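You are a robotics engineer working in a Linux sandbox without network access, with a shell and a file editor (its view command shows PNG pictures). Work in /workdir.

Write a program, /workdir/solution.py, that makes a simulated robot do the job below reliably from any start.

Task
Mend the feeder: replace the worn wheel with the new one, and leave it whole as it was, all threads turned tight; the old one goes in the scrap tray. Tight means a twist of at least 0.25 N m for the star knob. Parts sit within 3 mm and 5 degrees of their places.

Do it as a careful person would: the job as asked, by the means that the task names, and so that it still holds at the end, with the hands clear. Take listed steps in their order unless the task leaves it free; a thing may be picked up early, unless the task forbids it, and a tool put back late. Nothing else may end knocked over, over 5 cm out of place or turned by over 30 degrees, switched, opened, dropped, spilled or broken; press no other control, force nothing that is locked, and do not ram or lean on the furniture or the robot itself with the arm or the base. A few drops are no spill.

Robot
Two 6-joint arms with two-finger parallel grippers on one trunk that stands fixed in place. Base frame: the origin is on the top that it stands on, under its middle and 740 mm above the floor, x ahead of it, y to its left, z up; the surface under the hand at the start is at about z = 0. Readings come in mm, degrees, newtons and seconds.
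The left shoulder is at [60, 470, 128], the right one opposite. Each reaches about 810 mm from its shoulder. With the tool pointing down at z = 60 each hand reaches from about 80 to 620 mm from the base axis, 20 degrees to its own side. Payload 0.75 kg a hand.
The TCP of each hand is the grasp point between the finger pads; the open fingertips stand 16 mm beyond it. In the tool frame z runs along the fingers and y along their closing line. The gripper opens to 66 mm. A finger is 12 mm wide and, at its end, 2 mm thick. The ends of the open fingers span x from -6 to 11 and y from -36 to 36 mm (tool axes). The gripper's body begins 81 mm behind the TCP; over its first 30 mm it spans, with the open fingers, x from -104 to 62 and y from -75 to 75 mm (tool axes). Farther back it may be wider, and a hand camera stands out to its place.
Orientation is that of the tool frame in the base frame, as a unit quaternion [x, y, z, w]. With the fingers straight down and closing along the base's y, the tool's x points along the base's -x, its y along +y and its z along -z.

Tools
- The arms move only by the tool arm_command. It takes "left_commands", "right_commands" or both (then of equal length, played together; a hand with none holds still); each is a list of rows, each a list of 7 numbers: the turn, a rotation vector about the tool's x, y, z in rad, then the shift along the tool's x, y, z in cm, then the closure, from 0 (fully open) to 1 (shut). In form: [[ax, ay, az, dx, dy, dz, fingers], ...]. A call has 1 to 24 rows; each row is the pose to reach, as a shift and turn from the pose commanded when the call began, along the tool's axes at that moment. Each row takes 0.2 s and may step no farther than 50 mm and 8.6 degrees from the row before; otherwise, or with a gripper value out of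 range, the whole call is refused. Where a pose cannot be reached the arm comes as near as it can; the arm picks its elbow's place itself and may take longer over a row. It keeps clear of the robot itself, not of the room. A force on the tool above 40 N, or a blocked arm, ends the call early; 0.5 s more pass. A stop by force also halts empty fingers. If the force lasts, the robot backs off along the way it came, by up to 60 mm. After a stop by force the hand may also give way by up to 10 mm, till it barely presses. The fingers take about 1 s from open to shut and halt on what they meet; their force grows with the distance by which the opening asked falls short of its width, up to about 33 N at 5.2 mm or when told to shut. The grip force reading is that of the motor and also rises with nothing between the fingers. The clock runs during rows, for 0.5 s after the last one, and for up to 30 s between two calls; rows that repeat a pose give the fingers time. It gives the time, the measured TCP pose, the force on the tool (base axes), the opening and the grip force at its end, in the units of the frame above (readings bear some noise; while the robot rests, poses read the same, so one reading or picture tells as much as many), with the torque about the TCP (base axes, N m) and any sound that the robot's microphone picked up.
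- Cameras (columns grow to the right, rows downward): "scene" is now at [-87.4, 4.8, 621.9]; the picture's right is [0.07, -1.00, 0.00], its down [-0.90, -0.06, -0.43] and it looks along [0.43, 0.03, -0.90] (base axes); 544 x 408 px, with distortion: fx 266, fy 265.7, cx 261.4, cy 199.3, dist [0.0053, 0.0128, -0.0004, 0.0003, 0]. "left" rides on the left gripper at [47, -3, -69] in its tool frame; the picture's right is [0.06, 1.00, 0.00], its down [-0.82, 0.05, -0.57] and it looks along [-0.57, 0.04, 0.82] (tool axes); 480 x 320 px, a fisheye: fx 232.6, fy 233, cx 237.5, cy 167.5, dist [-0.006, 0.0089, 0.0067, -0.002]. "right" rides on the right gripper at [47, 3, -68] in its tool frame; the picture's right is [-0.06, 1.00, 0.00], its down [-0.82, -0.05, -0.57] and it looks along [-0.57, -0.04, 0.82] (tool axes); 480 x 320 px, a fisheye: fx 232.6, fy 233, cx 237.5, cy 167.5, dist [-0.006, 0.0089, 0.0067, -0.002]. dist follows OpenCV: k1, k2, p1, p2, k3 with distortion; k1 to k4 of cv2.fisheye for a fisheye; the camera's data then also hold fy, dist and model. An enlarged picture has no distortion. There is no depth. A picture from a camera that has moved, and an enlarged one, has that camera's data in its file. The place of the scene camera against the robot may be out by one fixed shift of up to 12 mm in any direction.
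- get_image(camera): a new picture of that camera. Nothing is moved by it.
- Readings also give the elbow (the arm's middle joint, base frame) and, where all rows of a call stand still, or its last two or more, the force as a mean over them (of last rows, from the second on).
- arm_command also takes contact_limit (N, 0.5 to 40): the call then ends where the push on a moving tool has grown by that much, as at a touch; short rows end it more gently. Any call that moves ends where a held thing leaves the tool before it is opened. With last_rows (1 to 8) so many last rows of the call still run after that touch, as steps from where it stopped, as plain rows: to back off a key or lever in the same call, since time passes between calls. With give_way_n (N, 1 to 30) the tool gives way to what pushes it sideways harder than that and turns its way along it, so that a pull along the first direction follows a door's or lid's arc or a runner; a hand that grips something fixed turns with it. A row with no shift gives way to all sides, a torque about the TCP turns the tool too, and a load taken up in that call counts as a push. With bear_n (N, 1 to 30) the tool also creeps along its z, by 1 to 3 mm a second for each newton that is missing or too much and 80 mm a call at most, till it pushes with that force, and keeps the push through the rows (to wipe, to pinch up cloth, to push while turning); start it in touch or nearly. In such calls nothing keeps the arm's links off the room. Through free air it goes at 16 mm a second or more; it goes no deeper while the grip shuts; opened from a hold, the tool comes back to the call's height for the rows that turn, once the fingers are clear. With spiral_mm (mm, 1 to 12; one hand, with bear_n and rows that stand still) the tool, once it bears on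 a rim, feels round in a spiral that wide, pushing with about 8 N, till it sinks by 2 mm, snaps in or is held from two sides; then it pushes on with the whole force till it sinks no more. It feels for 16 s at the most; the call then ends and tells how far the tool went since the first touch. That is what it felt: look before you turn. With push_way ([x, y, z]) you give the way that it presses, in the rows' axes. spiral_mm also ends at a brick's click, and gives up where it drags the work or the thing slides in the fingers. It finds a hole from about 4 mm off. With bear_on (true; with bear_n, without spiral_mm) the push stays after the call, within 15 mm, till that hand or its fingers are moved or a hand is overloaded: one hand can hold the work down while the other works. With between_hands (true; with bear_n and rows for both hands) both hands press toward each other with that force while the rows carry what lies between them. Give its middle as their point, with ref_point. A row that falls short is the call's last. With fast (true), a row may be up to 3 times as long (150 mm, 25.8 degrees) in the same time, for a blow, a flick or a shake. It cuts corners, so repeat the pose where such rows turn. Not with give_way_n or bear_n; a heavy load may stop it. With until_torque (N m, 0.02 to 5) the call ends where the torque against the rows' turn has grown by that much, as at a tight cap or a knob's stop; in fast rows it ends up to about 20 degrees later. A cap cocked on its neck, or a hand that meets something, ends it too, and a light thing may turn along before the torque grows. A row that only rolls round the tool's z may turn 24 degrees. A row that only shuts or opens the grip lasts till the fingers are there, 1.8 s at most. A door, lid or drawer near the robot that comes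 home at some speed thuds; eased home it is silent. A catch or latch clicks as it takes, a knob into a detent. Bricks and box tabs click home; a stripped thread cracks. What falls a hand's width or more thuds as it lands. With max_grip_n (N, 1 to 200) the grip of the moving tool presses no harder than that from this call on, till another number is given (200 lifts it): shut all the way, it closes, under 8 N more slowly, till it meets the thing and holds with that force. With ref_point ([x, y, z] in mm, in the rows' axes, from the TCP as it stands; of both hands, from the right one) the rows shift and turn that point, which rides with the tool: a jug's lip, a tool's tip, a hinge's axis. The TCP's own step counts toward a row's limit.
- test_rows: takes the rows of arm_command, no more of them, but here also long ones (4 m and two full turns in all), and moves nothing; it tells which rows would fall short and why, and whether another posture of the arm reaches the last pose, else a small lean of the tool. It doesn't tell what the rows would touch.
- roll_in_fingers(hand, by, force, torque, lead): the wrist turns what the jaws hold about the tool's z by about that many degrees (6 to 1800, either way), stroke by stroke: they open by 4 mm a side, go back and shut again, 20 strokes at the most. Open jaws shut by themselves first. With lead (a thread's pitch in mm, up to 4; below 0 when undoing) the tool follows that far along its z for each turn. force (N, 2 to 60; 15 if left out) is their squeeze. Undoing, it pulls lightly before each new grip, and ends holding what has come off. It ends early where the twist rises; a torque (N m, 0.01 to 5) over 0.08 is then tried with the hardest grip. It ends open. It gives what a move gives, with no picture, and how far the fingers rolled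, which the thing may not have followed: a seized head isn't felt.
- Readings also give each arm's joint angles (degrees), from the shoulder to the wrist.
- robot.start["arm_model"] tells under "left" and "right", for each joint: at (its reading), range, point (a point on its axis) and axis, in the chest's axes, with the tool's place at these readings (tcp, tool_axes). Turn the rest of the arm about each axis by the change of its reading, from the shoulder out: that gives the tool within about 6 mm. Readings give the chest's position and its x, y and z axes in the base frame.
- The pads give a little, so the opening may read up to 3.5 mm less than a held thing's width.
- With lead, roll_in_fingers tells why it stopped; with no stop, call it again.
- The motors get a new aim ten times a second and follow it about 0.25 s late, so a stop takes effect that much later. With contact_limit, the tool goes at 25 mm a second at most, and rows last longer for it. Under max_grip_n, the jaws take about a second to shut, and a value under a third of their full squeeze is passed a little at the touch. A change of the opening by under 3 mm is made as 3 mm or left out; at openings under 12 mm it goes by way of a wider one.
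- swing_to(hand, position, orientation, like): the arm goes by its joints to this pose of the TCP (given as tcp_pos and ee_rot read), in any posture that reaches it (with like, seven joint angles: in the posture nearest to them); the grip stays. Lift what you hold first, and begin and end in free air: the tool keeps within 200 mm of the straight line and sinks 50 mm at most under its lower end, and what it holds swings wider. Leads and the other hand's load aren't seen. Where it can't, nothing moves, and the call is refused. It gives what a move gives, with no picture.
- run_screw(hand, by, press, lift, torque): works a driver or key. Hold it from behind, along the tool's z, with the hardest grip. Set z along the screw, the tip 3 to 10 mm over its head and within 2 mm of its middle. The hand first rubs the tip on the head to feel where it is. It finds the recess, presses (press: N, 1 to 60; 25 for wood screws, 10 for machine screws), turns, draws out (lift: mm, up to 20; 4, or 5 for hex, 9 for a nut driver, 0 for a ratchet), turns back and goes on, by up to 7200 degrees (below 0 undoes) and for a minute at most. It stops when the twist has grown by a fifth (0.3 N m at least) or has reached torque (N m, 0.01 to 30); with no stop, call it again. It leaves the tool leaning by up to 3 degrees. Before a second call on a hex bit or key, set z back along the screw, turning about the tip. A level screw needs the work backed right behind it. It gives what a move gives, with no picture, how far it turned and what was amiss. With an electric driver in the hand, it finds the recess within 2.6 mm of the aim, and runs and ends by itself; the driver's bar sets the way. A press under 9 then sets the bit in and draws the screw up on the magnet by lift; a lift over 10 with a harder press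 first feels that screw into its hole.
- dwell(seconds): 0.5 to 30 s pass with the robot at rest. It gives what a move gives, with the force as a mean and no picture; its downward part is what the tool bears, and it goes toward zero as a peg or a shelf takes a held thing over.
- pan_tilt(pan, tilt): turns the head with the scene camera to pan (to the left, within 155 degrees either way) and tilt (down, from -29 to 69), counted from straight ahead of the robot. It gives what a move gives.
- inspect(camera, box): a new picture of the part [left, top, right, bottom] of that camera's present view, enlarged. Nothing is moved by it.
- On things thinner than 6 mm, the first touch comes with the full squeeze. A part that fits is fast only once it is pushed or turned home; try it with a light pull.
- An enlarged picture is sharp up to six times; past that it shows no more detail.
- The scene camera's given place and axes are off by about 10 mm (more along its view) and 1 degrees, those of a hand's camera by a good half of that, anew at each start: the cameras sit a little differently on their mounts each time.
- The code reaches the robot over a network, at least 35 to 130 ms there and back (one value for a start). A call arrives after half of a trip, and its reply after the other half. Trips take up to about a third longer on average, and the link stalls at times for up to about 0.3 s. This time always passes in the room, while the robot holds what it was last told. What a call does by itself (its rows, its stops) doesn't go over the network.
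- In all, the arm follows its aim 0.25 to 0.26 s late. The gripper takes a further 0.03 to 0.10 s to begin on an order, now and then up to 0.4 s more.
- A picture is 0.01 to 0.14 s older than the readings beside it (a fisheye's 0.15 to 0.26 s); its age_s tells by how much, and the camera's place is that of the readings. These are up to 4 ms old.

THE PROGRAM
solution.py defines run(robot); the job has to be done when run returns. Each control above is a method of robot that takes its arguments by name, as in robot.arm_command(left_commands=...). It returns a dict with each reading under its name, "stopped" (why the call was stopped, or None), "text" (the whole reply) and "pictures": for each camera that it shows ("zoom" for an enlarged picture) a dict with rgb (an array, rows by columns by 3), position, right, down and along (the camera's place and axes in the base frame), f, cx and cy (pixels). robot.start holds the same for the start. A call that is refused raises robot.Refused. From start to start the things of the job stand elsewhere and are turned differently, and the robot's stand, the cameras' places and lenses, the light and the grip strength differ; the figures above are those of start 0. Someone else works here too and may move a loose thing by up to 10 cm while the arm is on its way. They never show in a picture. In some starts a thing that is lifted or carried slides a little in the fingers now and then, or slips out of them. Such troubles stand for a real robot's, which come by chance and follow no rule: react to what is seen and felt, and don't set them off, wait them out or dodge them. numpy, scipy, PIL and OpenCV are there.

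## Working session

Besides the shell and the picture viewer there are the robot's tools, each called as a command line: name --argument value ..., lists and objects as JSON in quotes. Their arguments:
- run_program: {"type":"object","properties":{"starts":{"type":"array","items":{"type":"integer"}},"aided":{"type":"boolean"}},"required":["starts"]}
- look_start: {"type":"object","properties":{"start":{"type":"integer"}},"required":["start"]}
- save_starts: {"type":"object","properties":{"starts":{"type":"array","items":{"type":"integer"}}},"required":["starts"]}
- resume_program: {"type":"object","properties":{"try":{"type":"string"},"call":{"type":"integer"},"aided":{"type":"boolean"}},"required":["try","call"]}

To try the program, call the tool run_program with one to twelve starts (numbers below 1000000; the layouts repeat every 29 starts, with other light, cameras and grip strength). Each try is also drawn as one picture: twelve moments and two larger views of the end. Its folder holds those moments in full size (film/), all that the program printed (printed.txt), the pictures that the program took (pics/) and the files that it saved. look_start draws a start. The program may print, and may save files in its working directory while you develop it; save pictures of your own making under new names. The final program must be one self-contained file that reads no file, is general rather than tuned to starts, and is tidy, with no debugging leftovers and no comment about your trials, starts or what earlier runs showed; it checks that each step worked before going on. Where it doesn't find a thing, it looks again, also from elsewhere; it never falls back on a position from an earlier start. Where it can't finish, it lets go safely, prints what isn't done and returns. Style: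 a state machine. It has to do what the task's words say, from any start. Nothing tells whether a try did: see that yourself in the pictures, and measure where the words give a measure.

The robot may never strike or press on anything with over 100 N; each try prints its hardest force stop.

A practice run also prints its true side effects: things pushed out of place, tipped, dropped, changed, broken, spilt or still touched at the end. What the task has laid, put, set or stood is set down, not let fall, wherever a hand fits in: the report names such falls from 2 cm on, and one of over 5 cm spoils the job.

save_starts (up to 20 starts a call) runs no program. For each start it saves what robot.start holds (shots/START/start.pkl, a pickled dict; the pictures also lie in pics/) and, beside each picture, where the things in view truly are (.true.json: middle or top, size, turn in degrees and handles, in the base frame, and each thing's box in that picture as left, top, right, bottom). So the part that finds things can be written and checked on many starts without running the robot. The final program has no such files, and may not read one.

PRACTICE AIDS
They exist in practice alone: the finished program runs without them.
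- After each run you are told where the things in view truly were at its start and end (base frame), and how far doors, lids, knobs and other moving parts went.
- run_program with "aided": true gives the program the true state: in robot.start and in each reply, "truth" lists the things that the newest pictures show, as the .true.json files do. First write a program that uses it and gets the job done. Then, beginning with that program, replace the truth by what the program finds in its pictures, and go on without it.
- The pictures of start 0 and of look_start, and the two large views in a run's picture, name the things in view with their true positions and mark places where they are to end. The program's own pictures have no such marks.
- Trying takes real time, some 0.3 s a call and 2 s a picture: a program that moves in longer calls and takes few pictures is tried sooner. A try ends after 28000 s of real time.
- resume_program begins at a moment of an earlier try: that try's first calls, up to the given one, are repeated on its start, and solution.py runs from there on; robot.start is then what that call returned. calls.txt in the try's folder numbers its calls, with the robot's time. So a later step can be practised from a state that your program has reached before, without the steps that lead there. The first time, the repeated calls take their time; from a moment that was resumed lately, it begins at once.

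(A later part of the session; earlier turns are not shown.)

```bash
cd /workdir; cat src/e_arm.py
```

```text
# ---------------------------------------------------------------- an arm

JOINTS = [0, 1, 3, 4, 5, 6]
LEVER = np.array([1, 1, 1, 200, 200, 200])
IN_DEGREES = np.r_[np.ones(3), np.degrees(np.ones(3))]
WRIST_TO_TCP, LINK, FULL_STRETCH = 200.0, 303.0, 600.0
# Tolerances: for a slide, and for poses (x, y, z and the turns about them).
ARRIVED = 0.8
FINE, FAIR = np.array([0.6, 0.6, 1.5, 0.6, 0.6, 0.7]), np.array([1.2, 1.2, 1.5, 1.2, 1.2, 3.0])


def bridged(poses, mm=48.0):
    """The poses after the first, with more in between where a step is too long for one row."""
    rows = []
    for a, b in zip(poses, poses[1:]):
        way = gap(a, b)
        count = int(np.ceil(max(norm(way[:3]) / mm, np.degrees(norm(way[3:])) / 8.3, 1)))
        rows += [nudged(a, way * k / count) for k in range(1, count + 1)]
    return rows


class Chain:
    """The kinematics of an arm."""

    def __init__(self, model, chest):
        self.at = np.radians(model["at"])[JOINTS]
        self.points, self.axes = np.array(model["point"])[JOINTS] + chest, unit(np.array(model["axis"])[JOINTS])
        self.home = pose(np.add(model["tcp"], chest), squared(np.transpose(model["tool_axes"])))
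        self.shoulder = self.points[1]

    def forward(self, q):
        """The tool's pose and the Jacobian."""
        T, axes, points = np.eye(4), [], []
        for axis, point, R in zip(self.axes, self.points, rot(self.axes * (q - self.at)[:, None])):
            axes.append(T[:3, :3] @ axis)
            points.append(T[:3, :3] @ point + T[:3, 3])
            T = T @ pose(point - R @ point, R)
        T = T @ self.home
        return T, np.vstack([np.cross(axes, T[:3, 3] - np.array(points)).T, np.transpose(axes)])

    def inverse(self, T, q):
        for _ in range(25):
            reached, jacobian = self.forward(q)
            miss = gap(reached, T) * LEVER
            if norm(miss) < 0.01:
                break
            weighted = jacobian * LEVER[:, None]
            step = np.linalg.solve(weighted.T @ weighted + 4 * np.eye(6), weighted.T @ miss)
            q = q + step * min(1.0, 0.4 / np.abs(step).max())
        return q

    def wrist(self, T):
        """From the shoulder to the wrist."""
        return T[..., :3, 3] - WRIST_TO_TCP * T[..., :3, 2] - self.shoulder

    def forearm(self, T):
        """The forearm's direction, along the tool's axes."""
        wrist = self.wrist(T)
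        along, cosine = unit(wrist), np.minimum(norm(wrist, axis=-1, keepdims=True) / (2 * LINK), 1)
        forearm = cosine * along - np.sqrt(1 - cosine ** 2) * unit(UP - along * along[..., 2:])
        return np.einsum("...ij,...i->...j", T[..., :3, :3], forearm)

    def roll_of(self, T):
        """The last joint's angle; at zero the camera's side of the tool faces the elbow."""
        forearm = self.forearm(T)
        return np.degrees(np.arctan2(forearm[..., 1], -forearm[..., 0]))

    def bearing(self, position):
        """The yaw of the way from a point to the shoulder."""
        return np.degrees(np.arctan2(*(self.shoulder - position)[1::-1]))

    def yielding(self, T):
        """How far the joints rest short of their commands: by their sag, and by a dead band against their motion."""
        reach = norm(self.wrist(T)[:2])
        return (np.radians([0, -reach / 410, -0.52, 0, 0, 0]),
                np.radians([0.25, 0.28 + reach / 1050, 0.42, 0.18, 0.22, 0.3]))

    def within_reach(self, T):
        wrist = self.wrist(T)
        return pose(T[:3, 3] - unit(wrist) * max(0.0, norm(wrist) - FULL_STRETCH), T[:3, :3])

    def strain(self, T):
        """A cost for tool poses that stretch, fold, bend or twist the arm."""
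        wrist, roll = self.wrist(T), np.abs(self.roll_of(T))
        stretch, bend = norm(wrist, axis=-1), np.degrees(np.arccos(self.forearm(T)[..., 2].clip(-1, 1)))
        return (excess(stretch, 400, 400) + excess(stretch, 565, 28) + excess(stretch, 592, 6)
                + excess(-norm(wrist[..., :2], axis=-1), -220, 90) + excess(np.abs(bend - 75), 42, 4)
                + excess(roll, 0, 500) + excess(roll, 125, 40) + excess(roll, 160, 5))

    def arc(self, start, goal, bow):
        """Poses from start to goal, bowed sideways by so many mm, with the last joint inside its range."""
        way = goal[:3, 3] - start[:3, 3]
        ends = np.array([np.r_[rotvec((inv(downward(0, 0, 0, yaw_of(T))) @ T)[:3, :3]),
                               np.radians(roll + wrap(self.bearing(T[:3, 3]) - yaw_of(T) - roll))]
                         for T in (start, goal) for roll in [self.roll_of(T)]])
        poses = []
        for t in np.linspace(0, 1, int(max(norm(way) / 25, np.degrees(norm(ends[1] - ends[0])) / 7)) + 2):
            position = start[:3, 3] + t * way + 4 * t * (1 - t) * bow * unit(np.cross(UP, way))
            *lean, turn = ends[0] + t * (ends[1] - ends[0])
            poses.append(downward(*position, self.bearing(position) - np.degrees(turn)) @ pose(rotation=rot(lean)))
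        return np.array(poses)


class Arm:
    """One arm with its gripper and camera. Poses are true ones: the readings as corrected by pictures."""

    def __init__(self, robot, side):
        self.robot, self.side = robot, side
        self.chain = Chain(robot.start["arm_model"][side], robot.start["chest position"])
        self.lens = Lens(robot, side)
        self.rest = downward(self.chain.shoulder[0] + 180, self.chain.shoulder[1] * 1.02, 230, 180)
        self.closure, self.width, self.load, self.held = 0.0, 0.0, None, SAME
        self.parked = self.calibrated = self.aim_known = False
        self.drags, self.setbacks = {1: [6.0], -1: [4.0]}, []
        # What separates the true pose from the read one: joint zeros, the base's place, a local rest.
        self.error = np.zeros(16)
        self.doubt = np.diag(np.r_[np.radians([0.8, 0.8, 0.8, 2.5, 2.5, 3.5]), 15, 15, 4, 0.026, np.zeros(6)] ** 2)
        self.read = None
        self.note(robot.start)
        self.aim = self.chain.forward(self.q + self.sag)[0]
        self.mount = inv(self.read) @ camera_pose(robot.start["pictures"][side])

    # -- readings and their correction

    def note(self, reply):
        read = pose(reply[self.side + "_tcp_pos"], Rotation.from_quat(reply[self.side + "_ee_rot"]).as_matrix())
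        if self.read is not None:
            self.doubt[10:, 10:] += spread(0.1, 0.03) * (norm(gap(self.read, read) * IN_DEGREES) + 1)
        self.read = read
        self.q = self.chain.inverse(read, np.radians(reply[self.side + "_joint angles"])[JOINTS])
        self.sag, self.band = self.chain.yielding(read)
        self.opening = reply[self.side + "_finger_gap"]
        self.force, self.torque = np.array(reply[self.side + "_force"]), np.array(reply[self.side + "_torque"])

    def error_terms(self, q):
        T, jacobian = self.chain.forward(q)
        base = np.c_[np.eye(6)[:, :3], np.r_[np.cross(UP, T[:3, 3] - (200, 0, 0)), UP]]
        return np.c_[jacobian, base, np.eye(6)]

    @property
    def tool(self):
        return nudged(self.read, self.error_terms(self.q) @ self.error)

    @property
    def camera(self):
        return self.tool @ self.mount

    def lever_terms(self, T):
        """How the error terms show at a pose, were it to ride with the tool."""
        shift = np.eye(6)
        shift[:3, 3:] = np.cross(T[:3, 3] - self.tool[:3, 3], np.eye(3))
        return shift @ self.error_terms(self.q)

    def doubt_at(self, T):
        """The covariance with which the camera places a thing that stands at T."""
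        return self.lever_terms(T) @ self.doubt @ self.lever_terms(T).T

    def correct(self, fit, known, axes=slice(None)):
        """Learn from a thing that the fit shows and that is known to stand at a pose, along these axes."""
        before = self.error
        for _ in range(2):
            seen = self.camera @ fit.T
            H = self.lever_terms(seen)[axes]
            gain = self.doubt @ H.T @ inv(H @ self.doubt @ H.T + turned(fit.cov, inv(self.camera))[axes][:, axes])
            self.error = before + gain @ (gap(seen, known)[axes] + H @ (self.error - before))
        self.doubt = self.doubt - gain @ H @ self.doubt

    def joints_for(self, T, q):
        """The joint readings near q at which the tool truly stands at T, or as near as it reaches."""
        for _ in range(3):
            q = self.chain.inverse(self.chain.within_reach(nudged(T, -self.error_terms(q) @ self.error)), q)
        return q

    def miss(self, goal):
        """What is left to go (mm and degrees) for the load, or else for the tool."""
        return gap(self.tool @ self.held, goal) * IN_DEGREES

    # -- commands

    def play(self, aims, **options):
        """Command a list of poses, one a row. Returns whether a limit among the options ended it."""
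        for first in range(0, len(aims), 20):
            steps = inv(self.aim) @ aims[first:first + 20]
            rows = np.c_[rotvec(steps[:, :3, :3]), steps[:, :3, 3] / 10, np.full(len(steps), self.closure)]
            reply = self.robot.arm_command(**{self.side + "_commands": rows.tolist()}, **options)
            self.note(reply)
            self.aim, self.parked = self.aim @ steps[-1], False
            if reply["stopped"]:
                self.aim, self.aim_known = self.chain.forward(self.q + self.sag)[0], False
                if options and "torque" in reply["stopped"]:
                    return True
                raise Trouble(reply["stopped"])
        return False

    def regain_aim(self):
        """Make the commanded pose known again after a stop. To be done in free air."""
        if not self.aim_known:
            angles = np.insert(np.degrees(self.q), 2, 0.0)
            self.note(self.robot.swing_to(hand=self.side, position=self.aim[:3, 3].tolist(), like=angles.tolist(),
                                          orientation=Rotation.from_matrix(self.aim[:3, :3]).as_quat().tolist()))
            self.aim_known = True

    @property
    def lag(self):
        return self.chain.inverse(self.aim, self.q) - self.q

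    def command(self, joints):
        """Command these sets of joint angles in turn, and wait at the last."""
        aims = bridged([self.aim] + [self.chain.forward(q)[0] for q in joints])
        self.play(aims + aims[-1:])

    # -- motion

    def follow(self, poses):
        """Go through tool poses, one a row, allowing for the joints' sag and friction."""
        joints, aims, lead = [self.q], [], np.clip((self.lag - self.sag) / self.band, -1, 1)
        for T in poses:
            joints.append(self.joints_for(T, joints[-1]))
            lead = np.clip(lead + (joints[-1] - joints[-2]) / np.radians(0.1), -1, 1)
            sag, band = self.chain.yielding(T)
            aims.append(joints[-1] + sag + 0.7 * band * lead)
        self.command(aims)

    def move(self, goal, mm=10.0):
        """Bring the load, or else the tool, to a pose in a straight line, by rows of at most so many mm."""
        self.follow(bridged([self.tool, goal @ inv(self.held)], mm))

    def creep(self, goal, tolerance):
        """One small step to a pose, by those joints whose part in it matters for the tolerance."""
        need, lag = self.joints_for(goal @ inv(self.held), self.q) - self.q, self.lag
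        effect = norm(self.chain.forward(self.q)[1] * (IN_DEGREES / tolerance)[:, None], axis=0)
        need = need * (np.abs(need) * effect > 0.3)
        edge = self.sag + 0.8 * self.band * np.sign(need)
        self.command([self.q + np.where((edge - lag) * need > 0, edge, lag) + 0.8 * need])

    def settle(self, goal, tolerance, tries=8):
        """Close in on a pose, against the joints' friction, till it is within the tolerance."""
        for _ in range(tries):
            if norm(self.miss(goal) / tolerance) < 1:
                return
            self.creep(goal, tolerance)

    def slide(self, goal, push, mm=3.0, axis=UP):
        """Go up or down along an axis to a pose by feel, pushing so many newtons beyond the friction.

        Returns the height that is left.
        """
        way = 1 if self.miss(goal)[2] > 0 else -1
        left, drags = way * self.miss(goal)[2], self.drags[way]
        for _ in range(int(left / mm) * 2 + 12):
            if left < ARRIVED:
                break
            self.creep(pose(-way * max(0.0, left - mm) * axis / axis[2]) @ goal, FINE * (2, 2, 1, 1.5, 1.5, 1.5))
            before, left = left, way * self.miss(goal)[2]
            beyond = -way * self.force[2] - np.median(drags[-5:])
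            if before - left > mm / 2 and beyond < push + 8:
                drags.append(-way * self.force[2])
            elif beyond > push:
                break
        return left

    def wiggle(self, degrees):
        """Stir with the wrist, keeping the push."""
        centre = self.q + self.lag
        turns = np.linspace(0, 4 * np.pi, 17)
        stir = np.c_[np.zeros((17, 3)), np.cos(turns), np.sin(turns), 2.5 * np.sin(turns * 1.5)] * np.radians(degrees)
        self.command([*(centre + stir), centre])

    def relax(self):
        """Stop pushing."""
        self.command([self.q + np.clip(self.lag, self.sag - 0.6 * self.band, self.sag + 0.6 * self.band)])

    def roll(self, degrees, step=22.0, **options):
        """Turn about the tool's axis, anticlockwise as seen from above."""
        turns = np.linspace(0, degrees, int(np.ceil(abs(degrees) / step)) + 1)[1:]
        return self.play([self.aim @ flat(yaw=-turn) for turn in turns], **options)

    def grip(self, opening):
        """Set the fingers' opening (0 shuts them) and wait for them."""
        closure = 1 - opening / FULL_OPENING
        if closure != self.closure:
            self.closure = closure
            self.play([self.aim])

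    def shut(self, width):
        """Shut the fingers. Returns whether they hold something of this width."""
        self.width = width
        self.grip(0)
        return self.holding

    @property
    def holding(self):
        return self.closure == 1 and abs(self.opening - self.width) < 5

    # -- its shape

    def skin(self):
        """Points on the fingers and on the load, in the tool's frame."""
        points = Fingers(self.opening).skin()
        return np.vstack([points, carry(self.held, np.r_[self.load.foot, self.load.bounds])]) if self.load else points

    def stances(self):
        """Poses in which the load can be rested at the origin: upright, or else as the hand's leans leave it."""
        if tilt_of(self.held) > 155:
            return SAME[None]
        poses = [pose(rotation=(grasp(0, 0, 0, 0, lean) @ self.held)[:3, :3]) for lean in range(-48, 49, 8)]
        return np.array([raised(T, -self.load.lowest(T)) for T in poses])

    def blockers(self, thing):
        """What of the hand and its load may hide a thing, in the camera's frame."""
        solids = placed(Fingers(self.opening).hull(), inv(self.mount), 1.0)
        if self.load not in (None, thing):
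            solids += placed(self.load.hull, inv(self.mount) @ self.held, 2.0)
        return solids
```

```bash
cd /workdir; cat src/f_bench.py
```

```text
# ---------------------------------------------------------------- the bench

SLANT_A_COST = 8.0  # degrees that a fallen part is left from upright, for each unit of cost


def looked_up(image, points):
    """The values of a grid, or of a stack of grids 10 mm apart, at points."""
    cells = np.clip(np.round((points[..., :2] - GRID_CORNER) / CELL), 0, np.subtract(GRID_SHAPE, 1)).astype(int)
    levels = (np.clip((points[..., 2] - 4) // 10, 0, len(image) - 1).astype(int),) if image.ndim == 3 else ()
    return image[(*levels, cells[..., 0], cells[..., 1])]


class Room:
    """The free space over the bench, for judging tool poses."""

    def __init__(self, heights):
        self.free = np.array([depth_in(heights <= z) - depth_in(heights > z) for z in range(0, 280, 10)])

    def clearance(self, points):
        return looked_up(self.free, points).min(-1)

    def crowding(self, tools, skin):
        """A cost for tool poses that bring the fingers or the hand close to something, or to the table."""
        fingers, hand = carry(tools, skin), carry(tools, HAND) - 12 * UP
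        return (excess(-self.clearance(fingers), -14, 9) + excess(-fingers[..., 2].min(-1), -2, 2)
                + excess(-self.clearance(hand), -45, 30) + excess(-hand[..., 2].min(-1), -14, 6))

    def effort(self, arm, part, tools):
        """A cost for working on a part from these tool poses. Those like ones that led to trouble cost more."""
        alike = sum((apart(tools, T) < 40) & (np.abs(wrap(yaw_of(tools) - yaw_of(T))) < 35) for T in arm.setbacks)
        return (arm.chain.strain(raised(tools, part.entry + 25)) + excess(180 - tilt_of(tools), 0, 25)
                + self.crowding(tools, Fingers(part.opening).skin()) + 0.6 * alike)


class Bench:
    """Where the things stand, and what room they leave."""

    def __init__(self, arms):
        self.poses, self.seated = {}, {KNOB, PLATE, WORN_WHEEL}
        self.bare, self.clutter = np.zeros(GRID_SHAPE, bool), np.zeros(GRID_SHAPE, np.float32)
        self.robot = np.zeros(GRID_SHAPE, np.float32)
        mast = [(32, z + 70, (-0.45 * z, 0)) for z in range(0, 280, 20)]
        for radius, height, centre in mast + [(60, 200, arm.chain.shoulder[:2]) for arm in arms]:
            paint(self.robot, circle(radius, *centre), height)

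    def things(self):
        """The poses of all things whose place is known."""
        seated = {part: self.poses[FEEDER] @ part.seat for part in self.seated} if FEEDER in self.poses else {}
        return {**self.poses, **seated}

    def missing(self):
        return [thing for thing in THINGS if thing not in self.poses and thing not in self.seated]

    def forget(self, thing):
        self.poses.pop(thing, None)
        self.seated.discard(thing)

    def loosen(self, part):
        """Note that a part may have left its seat."""
        self.poses[part] = self.things()[part]
        self.seated.discard(part)

    def seat(self, part):
        self.forget(part)
        self.seated.add(part)

    def in_tray(self, T):
        return TRAY in self.poses and np.all(np.abs((inv(self.poses[TRAY]) @ T)[:2, 3]) < (75, 60))

    def floor(self, thing, T):
        return TRAY.floor if isinstance(thing, Part) and self.in_tray(T) else 0.0

    def stands(self, thing, T):
        """Whether a pose, as seen, is an upright one on the table or in the tray."""
        off = np.abs(carry(T, thing.foot)[:, 2] - self.floor(thing, T)).max()
        return tilt_of(T) < 10 and off < (15 if isinstance(thing, Part) else 50)

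    def scrapped(self):
        """Whether the worn wheel lies on the tray's floor."""
        T = self.poses.get(WORN_WHEEL)
        return T is not None and self.in_tray(T @ flat(z=12)) and WORN_WHEEL.lowest(T) < 18

    def astray(self):
        """The parts that have to be picked up from where they fell, the highest first."""
        parts = [thing for thing, T in self.poses.items() if isinstance(thing, Part) and not self.stands(thing, T)
                 and not (thing is WORN_WHEEL and self.scrapped())]
        return sorted(parts, key=lambda part: -self.poses[part][2, 3])

    # -- seeing

    def sight(self, lens, camera, thing, poses, doubt, blockers=(), loose=True):
        """Fit a thing that is expected at one of these poses, with this covariance, to a new enlarged picture.

        A loose thing may have been turned over or end for end, so its twin poses are tried too. A loose part that
        lies on top of other things is taken not to be hidden by them.
        """
        expected = inv(camera) @ np.array(poses)
        search = np.clip(2.5 * np.sqrt(doubt.diagonal()[:2].max()), 4.0, 32.0)
        on_top = loose and isinstance(thing, Part) and thing.lowest(poses[0]) > 20
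        others = {other: inv(camera) @ P for other, P in self.things().items()
                  if other is not thing and apart(P, poses[0]) < 220 and not on_top}

        def hiding(seen):
            near = {**others, **{part: seen @ part.seat for part in self.seated if thing is FEEDER}}
            return [*blockers] + [planes for other, P in near.items() for planes in placed(other.hull, P, 1.5)]

        shot = lens.shoot(carry(expected, thing.bounds).reshape(-1, 3), search)
        seen = best_fit(thing, shot, expected, turned(doubt, camera), hiding(expected[0]), search).T
        fits = [Fit(thing, shot, seen @ twin, seen @ twin, spread(20, 5), hiding(seen), 1.5 if twin is SAME else 3.0)
                for twin in (thing.twins if loose else [SAME])]
        return max(fits, key=lambda fit: fit.share)

    def guesses(self, view, thing):
        """Sets of poses to try for a thing, with their covariance: where it was, upright elsewhere, and fallen."""
        last, eye, likely = self.poses.get(thing), view.camera[:3, 3], self.clutter < 120
        stood = last is not None and self.stands(thing, last)
        if last is not None:
            yield [last], spread(10, (1, 1, 5) if stood else 6)
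        patches = view.patches(thing, view.tinted(thing) & likely, 6)
        for T in patches:
            yield ([T, T @ flat(yaw=180)] if thing is FEEDER else [T],
                   spread((10, 10, 12), (1, 1, 4 if thing.period >= 180 else 180)))
        if isinstance(thing, Part) and not stood:
            heights = cv2.dilate(self.heights(thing), disc(16))
            for T in view.patches(thing, view.changed(thing) & likely, 3) or patches[:2]:
                perched = pose((eye - T[:3, 3]) * 40 / eye[2]) @ T
                for T in [perched, T] if looked_up(heights, perched[:3, 3]) > 0 else [T]:
                    yield T @ thing.tumbles, spread((10, 10, 25), np.degrees(7 / thing.radius))

    def find(self, view, thing):
        """Look for a thing in a view. Returns whether it was found. The feeder also sets the view's camera right."""
        others = [P for other, P in self.things().items() if other is not thing and isinstance(other, Part)]
        fits = []
        for poses, doubt in self.guesses(view, thing):
            fit = self.sight(view.lens, view.camera, thing, poses, doubt, view.blockers)
            seen = view.camera @ fit.T
            if isinstance(thing, Part):
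                possible = -20 < thing.lowest(seen) < 90 and all(norm(gap(seen, P)[:3]) > 12 for P in others)
            else:
                possible = self.stands(thing, seen)
            if fit.good and possible:
                fits.append(fit)
                if fit.share > thing.least_share + 0.15:
                    break
        if not fits:
            return False
        fit = max(fits, key=lambda fit: fit.share)
        found = self.grounded(thing, view.camera @ fit.T, view.camera[:3, 3])
        if thing is FEEDER:
            view.camera = found @ inv(fit.T)
            found = self.feeder_way(view, found, self.poses.get(FEEDER))
        self.poses[thing] = found
        return True

    def grounded(self, thing, T, eye):
        """A pose seen from afar, moved along the line of sight till the thing rests, if it nearly does."""
        T = levelled(T, T[2, 3]) if self.stands(thing, T) else T
        ray, drop = T[:3, 3] - eye, self.floor(thing, T) - thing.lowest(T)
        return pose(ray * drop / ray[2]) @ T if self.stands(thing, T) or drop > -10 else T

    def feeder_way(self, view, T, last):
        """The feeder's pose with its ends told apart: as before, or else by the knob."""
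        if last is None:
            doubt = spread((3, 3, 4), (1, 1, 40))
            shares = [self.sight(view.lens, view.camera, KNOB, [T @ flat(yaw=turn) @ KNOB.seat], doubt).share
                      for turn in (0, 180)]
            return T @ flat(yaw=180 * np.argmax(shares))
        T = T @ flat(yaw=180 * (abs(wrap(yaw_of(T) - yaw_of(last))) > 90))
        return last if apart(T, last) < 4 and abs(wrap(yaw_of(T) - yaw_of(last))) < 2 else T

    def map_clutter(self, view):
        """Take all that is neither table nor a known thing to rise steeply from its edge."""
        bare, known = view.bare(), np.zeros(GRID_SHAPE, np.uint8)
        for thing, T in self.things().items():
            paint(known, view.silhouette(thing, T), 1)
        apart_from_known = cv2.dilate(known, disc(28)) == 0
        unknown = cv2.morphologyEx(np.uint8(~bare & apart_from_known), cv2.MORPH_OPEN, disc(10))
        unknown = (cv2.morphologyEx(unknown, cv2.MORPH_CLOSE, disc(44)) > 0) & apart_from_known
        self.bare, self.clutter = bare & ~unknown, 2.5 * depth_in(unknown)

    # -- planning

    def heights(self, without=None):
        """How high the known things stand."""
        heights = np.zeros(GRID_SHAPE, np.float32)
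        blocks = [corners for thing, T in self.things().items() if thing is not without
                  for corners in (carry(T, corners_of(block)) for block in thing.blocks)]
        for corners in sorted(blocks, key=lambda corners: corners[:, 2].max()):
            paint(heights, corners, float(np.floor(corners[:, 2].max())))
        return heights

    def room(self, without=None):
        return Room(np.max([self.heights(without), self.clutter, self.robot], 0))

    def route(self, arm, goal):
        """Tool poses that lead to a goal: over the known things, and round the tall ones."""
        start, skin, room = arm.tool, arm.skin(), self.room()
        under = cv2.dilate(self.heights(), disc(28)) + (18 if arm.calibrated else 30)
        routes = []
        for bow in np.array([0, 1, -1, 2, -2]) * min(50.0, apart(start, goal) / 5):
            poses = arm.chain.arc(start, goal, bow)
            points = carry(poses, np.r_[skin, HAND])
            need = (looked_up(under, points) - points[..., 2]).max(1)
            poses[:, 2, 3] += np.maximum(need - apart(poses[:, None], poses), 0).max(1)
            cost = room.crowding(poses, skin) + arm.chain.strain(poses)
            routes.append((cost.max() + cost.mean() + abs(bow) / 300, poses))
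        poses = min(routes, key=lambda route: route[0])[1]
        return bridged([start, poses[0]], 15.0) + list(poses[1:]) + bridged([poses[-1], goal], 10.0)

    def spots(self, radius):
        """Places on the bare table that leave this much room."""
        places = GRID[::4, ::4][depth_in(self.bare & (self.heights() == 0))[::4, ::4] > radius]
        return places[(places[:, 0] > 60) & (places[:, 0] < 450) & (np.abs(places[:, 1]) < 420)]

    def spot_for(self, arm, taker=None):
        """Where the arm had best set its load down: in reach of the taker, or else out of the way."""
        part, room = arm.load, self.room()
        places = self.spots(part.foot[:, 1].max() + 8)
        if not len(places):
            raise Trouble("no free place on the table")
        stances = np.concatenate([flat(yaw=yaw) @ arm.stances() for yaw in range(0, 360, 20)])
        poses = np.array([flat(*place) for place in places])[:, None] @ stances
        foot = carry(poses, part.foot)
        rim = np.minimum(looked_up(depth_in(self.bare), foot).min(-1), room.clearance(foot * (1, 1, 0)))
        cost = (room.effort(arm, part, poses @ inv(arm.held)) + excess(-rim, -60, 50) + excess(-rim, -15, 5)
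                + apart(poses, arm.tool) / 800 + part.slant(stances) / SLANT_A_COST)
        if taker:
            cost += room.effort(taker, part, poses[:, :1] @ part.grasps).min(1)[:, None]
        else:
            cost += excess(-np.abs(poses[..., 1, 3]), -150, 200)
        return poses[cheapest(cost)]
```

```bash
cd /workdir; sed -n 1,290p src/g_job.py
```

```text
# ---------------------------------------------------------------- handling the parts

TIGHT, TIGHTENING = 0.25, 0.45  # N m: what is asked, and what is aimed at
STROKE = KNOB.period
RISE = THREAD_PITCH * STROKE / 360
MOST_STROKES = int(2 * THREAD_LENGTH / RISE)
HOPELESS = 40.0  # an effort at which a grasp is not tried


class Hands:
    """The two arms at work on the bench. One works at a time, while the other is parked."""

    def __init__(self, robot):
        self.arms = [Arm(robot, "right"), Arm(robot, "left")]
        self.bench = Bench(self.arms)

    @property
    def feeder(self):
        return self.bench.poses[FEEDER]

    def travel(self, arm, goal):
        """Take the load, or else the tool, to a pose."""
        if not arm.aim_known:
            arm.move(raised(arm.tool @ arm.held, max(0.0, 135 - arm.tool[2, 3])))
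            arm.regain_aim()
        arm.follow(self.bench.route(arm, goal @ inv(arm.held)))

    def park(self, arm):
        if not arm.parked:
            self.travel(arm, arm.rest)
            arm.parked = True

    def ready(self, arm):
        """Clear the way for an arm, and see that its camera's place is known."""
        for other in self.arms:
            if other is not arm:
                self.park(other)
        if not arm.calibrated:
            self.calibrate(arm)

    # -- looking

    def calibrate(self, arm):
        """Find the camera's place on the hand from the look of the open fingers against the bare table."""
        places = self.bench.spots(20)
        backs = np.array([[downward(*place, 100, yaw) for yaw in range(0, 360, 45)] for place in places])
        tools = backs @ flat(70)
        cost = (arm.chain.strain(tools) + self.bench.room().crowding(tools, arm.skin())
                + excess(-looked_up(depth_in(self.bench.bare), backs[..., :3, 3]), -120, 80))
        arm.grip(FULL_OPENING)
        for _ in range(4):
            best = cheapest(cost)
            self.travel(arm, tools[best])
            fingers, nominal, doubt = Fingers(arm.opening), inv(arm.mount), spread(6, 0.6)
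            shot = arm.lens.shoot(carry(nominal, [[0, -48, 0], [0, 48, 0], [9, 0, 16], [-15, 0, -10]]), 12)
            seen = best_fit(fingers, shot, [nominal], doubt, [], 14).T
            seen = pose(seen[:3, 3], nominal[:3, :3])
            fit = Fit(fingers, shot, seen, seen, doubt, [], 1.5)
            if fit.good:
                arm.mount, arm.calibrated = inv(fit.T), True
                return
            cost += apart(backs, backs[best]) < 60
        raise Trouble(f"the {arm.side} camera does not show its fingers clearly")

    def sight(self, arm, thing, T, slacks):
        """Fit a thing near pose T by the hand's camera, searching more widely each time. Returns None if in vain."""
        for slack in slacks:
            doubt = slack if thing is arm.load else slack + arm.doubt_at(T)
            fit = self.bench.sight(arm.lens, arm.camera, thing, [T], doubt, arm.blockers(thing),
                                   loose=thing in self.bench.poses)
            if fit.good:
                return fit
        return None

    def look_round(self, arm, things):
        """Look for things all over the hand camera's view. Returns whether all were found."""
        view = View(arm.lens, arm.camera, arm.blockers(None))
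        return all([self.bench.find(view, thing) for thing in things])

    def see_feeder(self, arm):
        """Correct the arm by the look of the feeder."""
        fit = self.sight(arm, FEEDER, self.feeder, [spread(1, 0.5), spread(10, 3)])
        if fit is None:
            raise Trouble("the feeder is not where it was")
        arm.correct(fit, self.feeder)

    def see_seated(self, arm, part, height=0.0):
        """The pose, in the feeder's frame, of a part that is expected so high above its seat; None if not seen."""
        swing = 40 if part is KNOB else 2
        fit = self.sight(arm, part, self.feeder @ raised(part.seat, height),
                         [spread(1, (1, 1, swing)), spread((4, 4, 10), (3, 3, swing))])
        return fit and inv(self.feeder) @ arm.camera @ fit.T

    def see_home(self, arm, part, leeway=0.0):
        """Whether a part is seen to lie in its seat, or no higher than the leeway above it."""
        self.see_feeder(arm)
        seen = self.see_seated(arm, part, leeway / 2)
        return (seen is not None and apart(seen, part.seat) < 2.5 + leeway / 5 and tilt_of(seen) < 4 + leeway / 2
                and -2.5 < seen[2, 3] - part.seat[2, 3] < 2.5 + leeway)

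    def see_loose(self, arm, thing, slack):
        """Place a loose thing by the hand's camera. If it stands upright, that corrects the arm's height and lean."""
        bench, T = self.bench, self.bench.poses[thing]
        fit = self.sight(arm, thing, T, [spread((mm, mm, 1), (1, 1, turn)) if bench.stands(thing, T) else spread(mm, turn)
                                         for mm, turn in (slack, (14, 30))])
        if fit is None:
            bench.forget(thing)
            self.look_round(arm, [thing])
            raise Trouble(f"the {thing.name} is not where it was")
        bench.poses[thing] = seen = arm.camera @ fit.T
        if bench.stands(thing, seen):
            arm.correct(fit, levelled(seen, bench.floor(thing, seen)), [2, 3, 4])
            bench.poses[thing] = levelled(arm.camera @ fit.T, bench.floor(thing, seen))

    def see_load(self, arm, needed=True):
        """Check that the load is still held, and measure how it sits in the fingers."""
        if not arm.holding:
            raise Trouble(f"the {arm.load.name} has left the fingers")
        swing = 20 if arm.load is KNOB else 6
        fit = self.sight(arm, arm.load, arm.tool @ arm.held, [spread(2, (3, 3, swing)), spread(6, (10, 10, 30))])
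        if fit:
            arm.held = arm.mount @ fit.T
        elif needed:
            raise Trouble(f"the camera does not show how the {arm.load.name} sits in the fingers")

    # -- taking

    def efforts(self, arm, part, poses):
        """The cost of each of the part's grasps, at the best of these poses."""
        return self.bench.room(part).effort(arm, part, np.array(poses)[:, None] @ part.grasps).min(0)

    def fetch(self, part, onward):
        """Take a part up with the arm that suits what comes next, which onward gives as a cost for each arm.

        Where no grasp suits both ends, the part is first passed on by way of the table.
        """
        onward = np.array([cost + np.zeros(len(part.grasps)) for cost in onward])
        for relays in range(3):
            here = np.array([self.efforts(arm, part, [self.bench.things()[part]]) for arm in self.arms])
            if relays == 2 or (here + onward).min() < here.min() + onward.min() + 1.5:
                break
            giver, taker = self.arms[cheapest(here)[0]], self.arms[cheapest(onward)[0]]
            self.pick(giver, part, self.approach(giver, part, part.grasps, 0.0))
            self.set_down(giver, self.bench.spot_for(giver, taker))
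        index = cheapest(here + onward)[0]
        arm = self.arms[index]
        self.pick(arm, part, self.approach(arm, part, part.grasps, onward[index]))
        return arm

    def approach(self, arm, part, grasps, onward):
        """Look at a part from above, then from close by. Returns the grasp for which the hand then stands ready."""
        self.ready(arm)
        arm.grip(part.opening)
        turning = 0.0
        for distance, slack in ((70, (8, 8)), (34, (2, 3))):
            tools = self.bench.things()[part] @ grasps
            effort = self.bench.room(part).effort(arm, part, tools)
            best = np.argmin(effort + onward + turning)
            if effort[best] > HOPELESS:
                raise Trouble(f"there is no way to grip the {part.name} as it lies")
            self.travel(arm, backed(tools[best], distance))
            if part in self.bench.seated:
                self.see_feeder(arm)
            else:
                self.see_loose(arm, part, slack)
            turning = excess(np.abs(wrap(yaw_of(self.bench.things()[part] @ grasps) - yaw_of(arm.tool))), 0, 60)
        return grasps[best]

    def pick(self, arm, part, grasp):
        """Bring the fingers round a part by feel, grip it and lift it clear."""
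        T = self.bench.things()[part]
        goal = T @ grasp
        if norm(gap(arm.chain.within_reach(goal), goal)) > 10 or norm(arm.miss(goal)[3:]) > 30:
            raise Trouble(f"the {part.name} does not lie within the hand's reach")
        arm.move(backed(goal, 26))
        arm.settle(backed(goal, 26), FAIR * (1, 1, 3, 1, 1, 0.5))
        left = arm.slide(goal, push=8, mm=6.0, axis=goal[:3, 2])
        if left > 4:
            raise Trouble(f"the fingers met something beside the {part.name}")
        arm.settle(goal if left < ARRIVED else backed(goal, left + 2), FAIR, tries=4)
        self.bench.loosen(part)
        if not arm.shut(part.width(grasp)):
            raise Trouble(f"the fingers missed the {part.name}")
        if not self.lift(arm, 12 if self.bench.stands(part, T) else part.entry + 8):
            raise Trouble(f"the {part.name} does not come up")
        self.take_over(arm, part, inv(grasp))

    def lift(self, arm, height):
        """Draw the hand straight up, stirring where its part sticks. Returns whether it came up."""
        goal = raised(arm.tool @ arm.held, height)
        for stir in (0.5, 1.0, 1.5):
            if arm.slide(goal, push=16, mm=4.0) < 6:
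                return True
            arm.wiggle(stir)
        arm.relax()
        return False

    def take_over(self, arm, part, held):
        self.bench.forget(part)
        arm.load, arm.held = part, held
        self.see_load(arm, needed=False)

    # -- putting

    def let_go(self, arm, opening):
        arm.relax()
        arm.load, arm.held = None, SAME
        arm.grip(opening)

    def set_down(self, arm, target):
        """Rest the load on the table or in the tray, by feel. One that is not upright is left to settle."""
        part = arm.load
        self.travel(arm, raised(target, 22))
        self.see_load(arm, needed=False)
        arm.move(raised(target, 18))
        arm.slide(raised(target, -15), push=5)
        T = arm.tool @ arm.held
        if abs(T[2, 3] - target[2, 3]) > 10:
            arm.move(raised(T, 20))
            raise Trouble(f"the {part.name} found no ground where it was to stand")
        self.let_go(arm, min(part.opening, arm.width + 11))
        arm.move(backed(arm.tool, 45))
        if tilt_of(target) < 1:
            self.bench.poses[part] = levelled(T, target[2, 3])
            self.see_loose(arm, part, (4, 5))

    def put_on(self, arm, goal, entry, leeway):
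        """Line the load up by sight and lower it over the pins, to within the leeway of a pose on the feeder."""
        part, hover = arm.load, raised(goal, entry + 4)
        above = raised(goal, entry + 16)
        self.travel(arm, flat(*(above @ inv(arm.held))[:2, 0] * -30) @ above)
        self.see_feeder(arm)
        for _ in range(4):
            self.see_load(arm)
            arm.move(raised(hover, 4))
            self.see_feeder(arm)
            self.see_load(arm)
            arm.settle(hover, FINE)
            for stir in (0.6, 1.0, 1.5, 0.0):
                if arm.slide(raised(goal, -5), push=9) - 5 < leeway:
                    return
                if stir:
                    arm.wiggle(stir)
            arm.relax()
            if not self.lift(arm, arm.miss(raised(hover, 6))[2]):
                break
        raise Trouble(f"the {part.name} does not go home")

    def fit(self, part):
        """Bring a wheel or the plate to its seat and see that it lies there."""
        seats = np.array([self.feeder @ part.seat @ flat(yaw=yaw) for yaw in range(0, 360, part.period)])
        arm = self.fetch(part, [self.efforts(arm, part, seats) for arm in self.arms])
        seat = seats[np.argmin(self.bench.room().effort(arm, part, seats @ inv(arm.held)))]
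        self.put_on(arm, seat, part.entry, 2.0)
        self.let_go(arm, part.opening)
        self.bench.seat(part)
        arm.move(raised(arm.tool, 45))
        self.check_seat(arm, part)

    def check_seat(self, arm, part):
        if not self.see_home(arm, part):
            self.bench.loosen(part)
            raise Trouble(f"the {part.name} does not lie in its seat")

    # -- the knob

    def knob_sector(self, arm):
        """The cost and the lowest yaw of the sector in which an arm best makes its strokes on the knob."""
        yaws = np.arange(0, 360, 12)
        cost = self.bench.room(KNOB).effort(arm, KNOB, np.array([self.over_knob(yaw, 0) for yaw in yaws]))
        worst = np.max([np.roll(cost, -k) for k in range(-2, STROKE // 12 + 1)], 0)
        return worst.min(), yaws[np.argmin(worst)]

    def over_knob(self, yaw, height):
        """The tool's pose for gripping the knob when that stands so high above its seat."""
        return downward(*(self.feeder @ raised(KNOB.seat, height) @ KNOB.grasps[0])[:3, 3], yaw)

    def reach_knob(self, arm, yaw):
        """Bring the open fingers round the knob. Returns its height above its seat."""
        self.ready(arm)
        arm.grip(KNOB.opening)
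        for height in (70, 36):
            self.travel(arm, self.over_knob(yaw, height))
            self.see_feeder(arm)
        height = self.knob_height(arm, THREAD_LENGTH / 2)
        goal = self.over_knob(yaw, height)
        arm.settle(raised(goal, 24), FAIR * (1, 1, 3, 1, 1, 1))
        if arm.slide(goal, push=8, mm=6.0) > 2.5:
```

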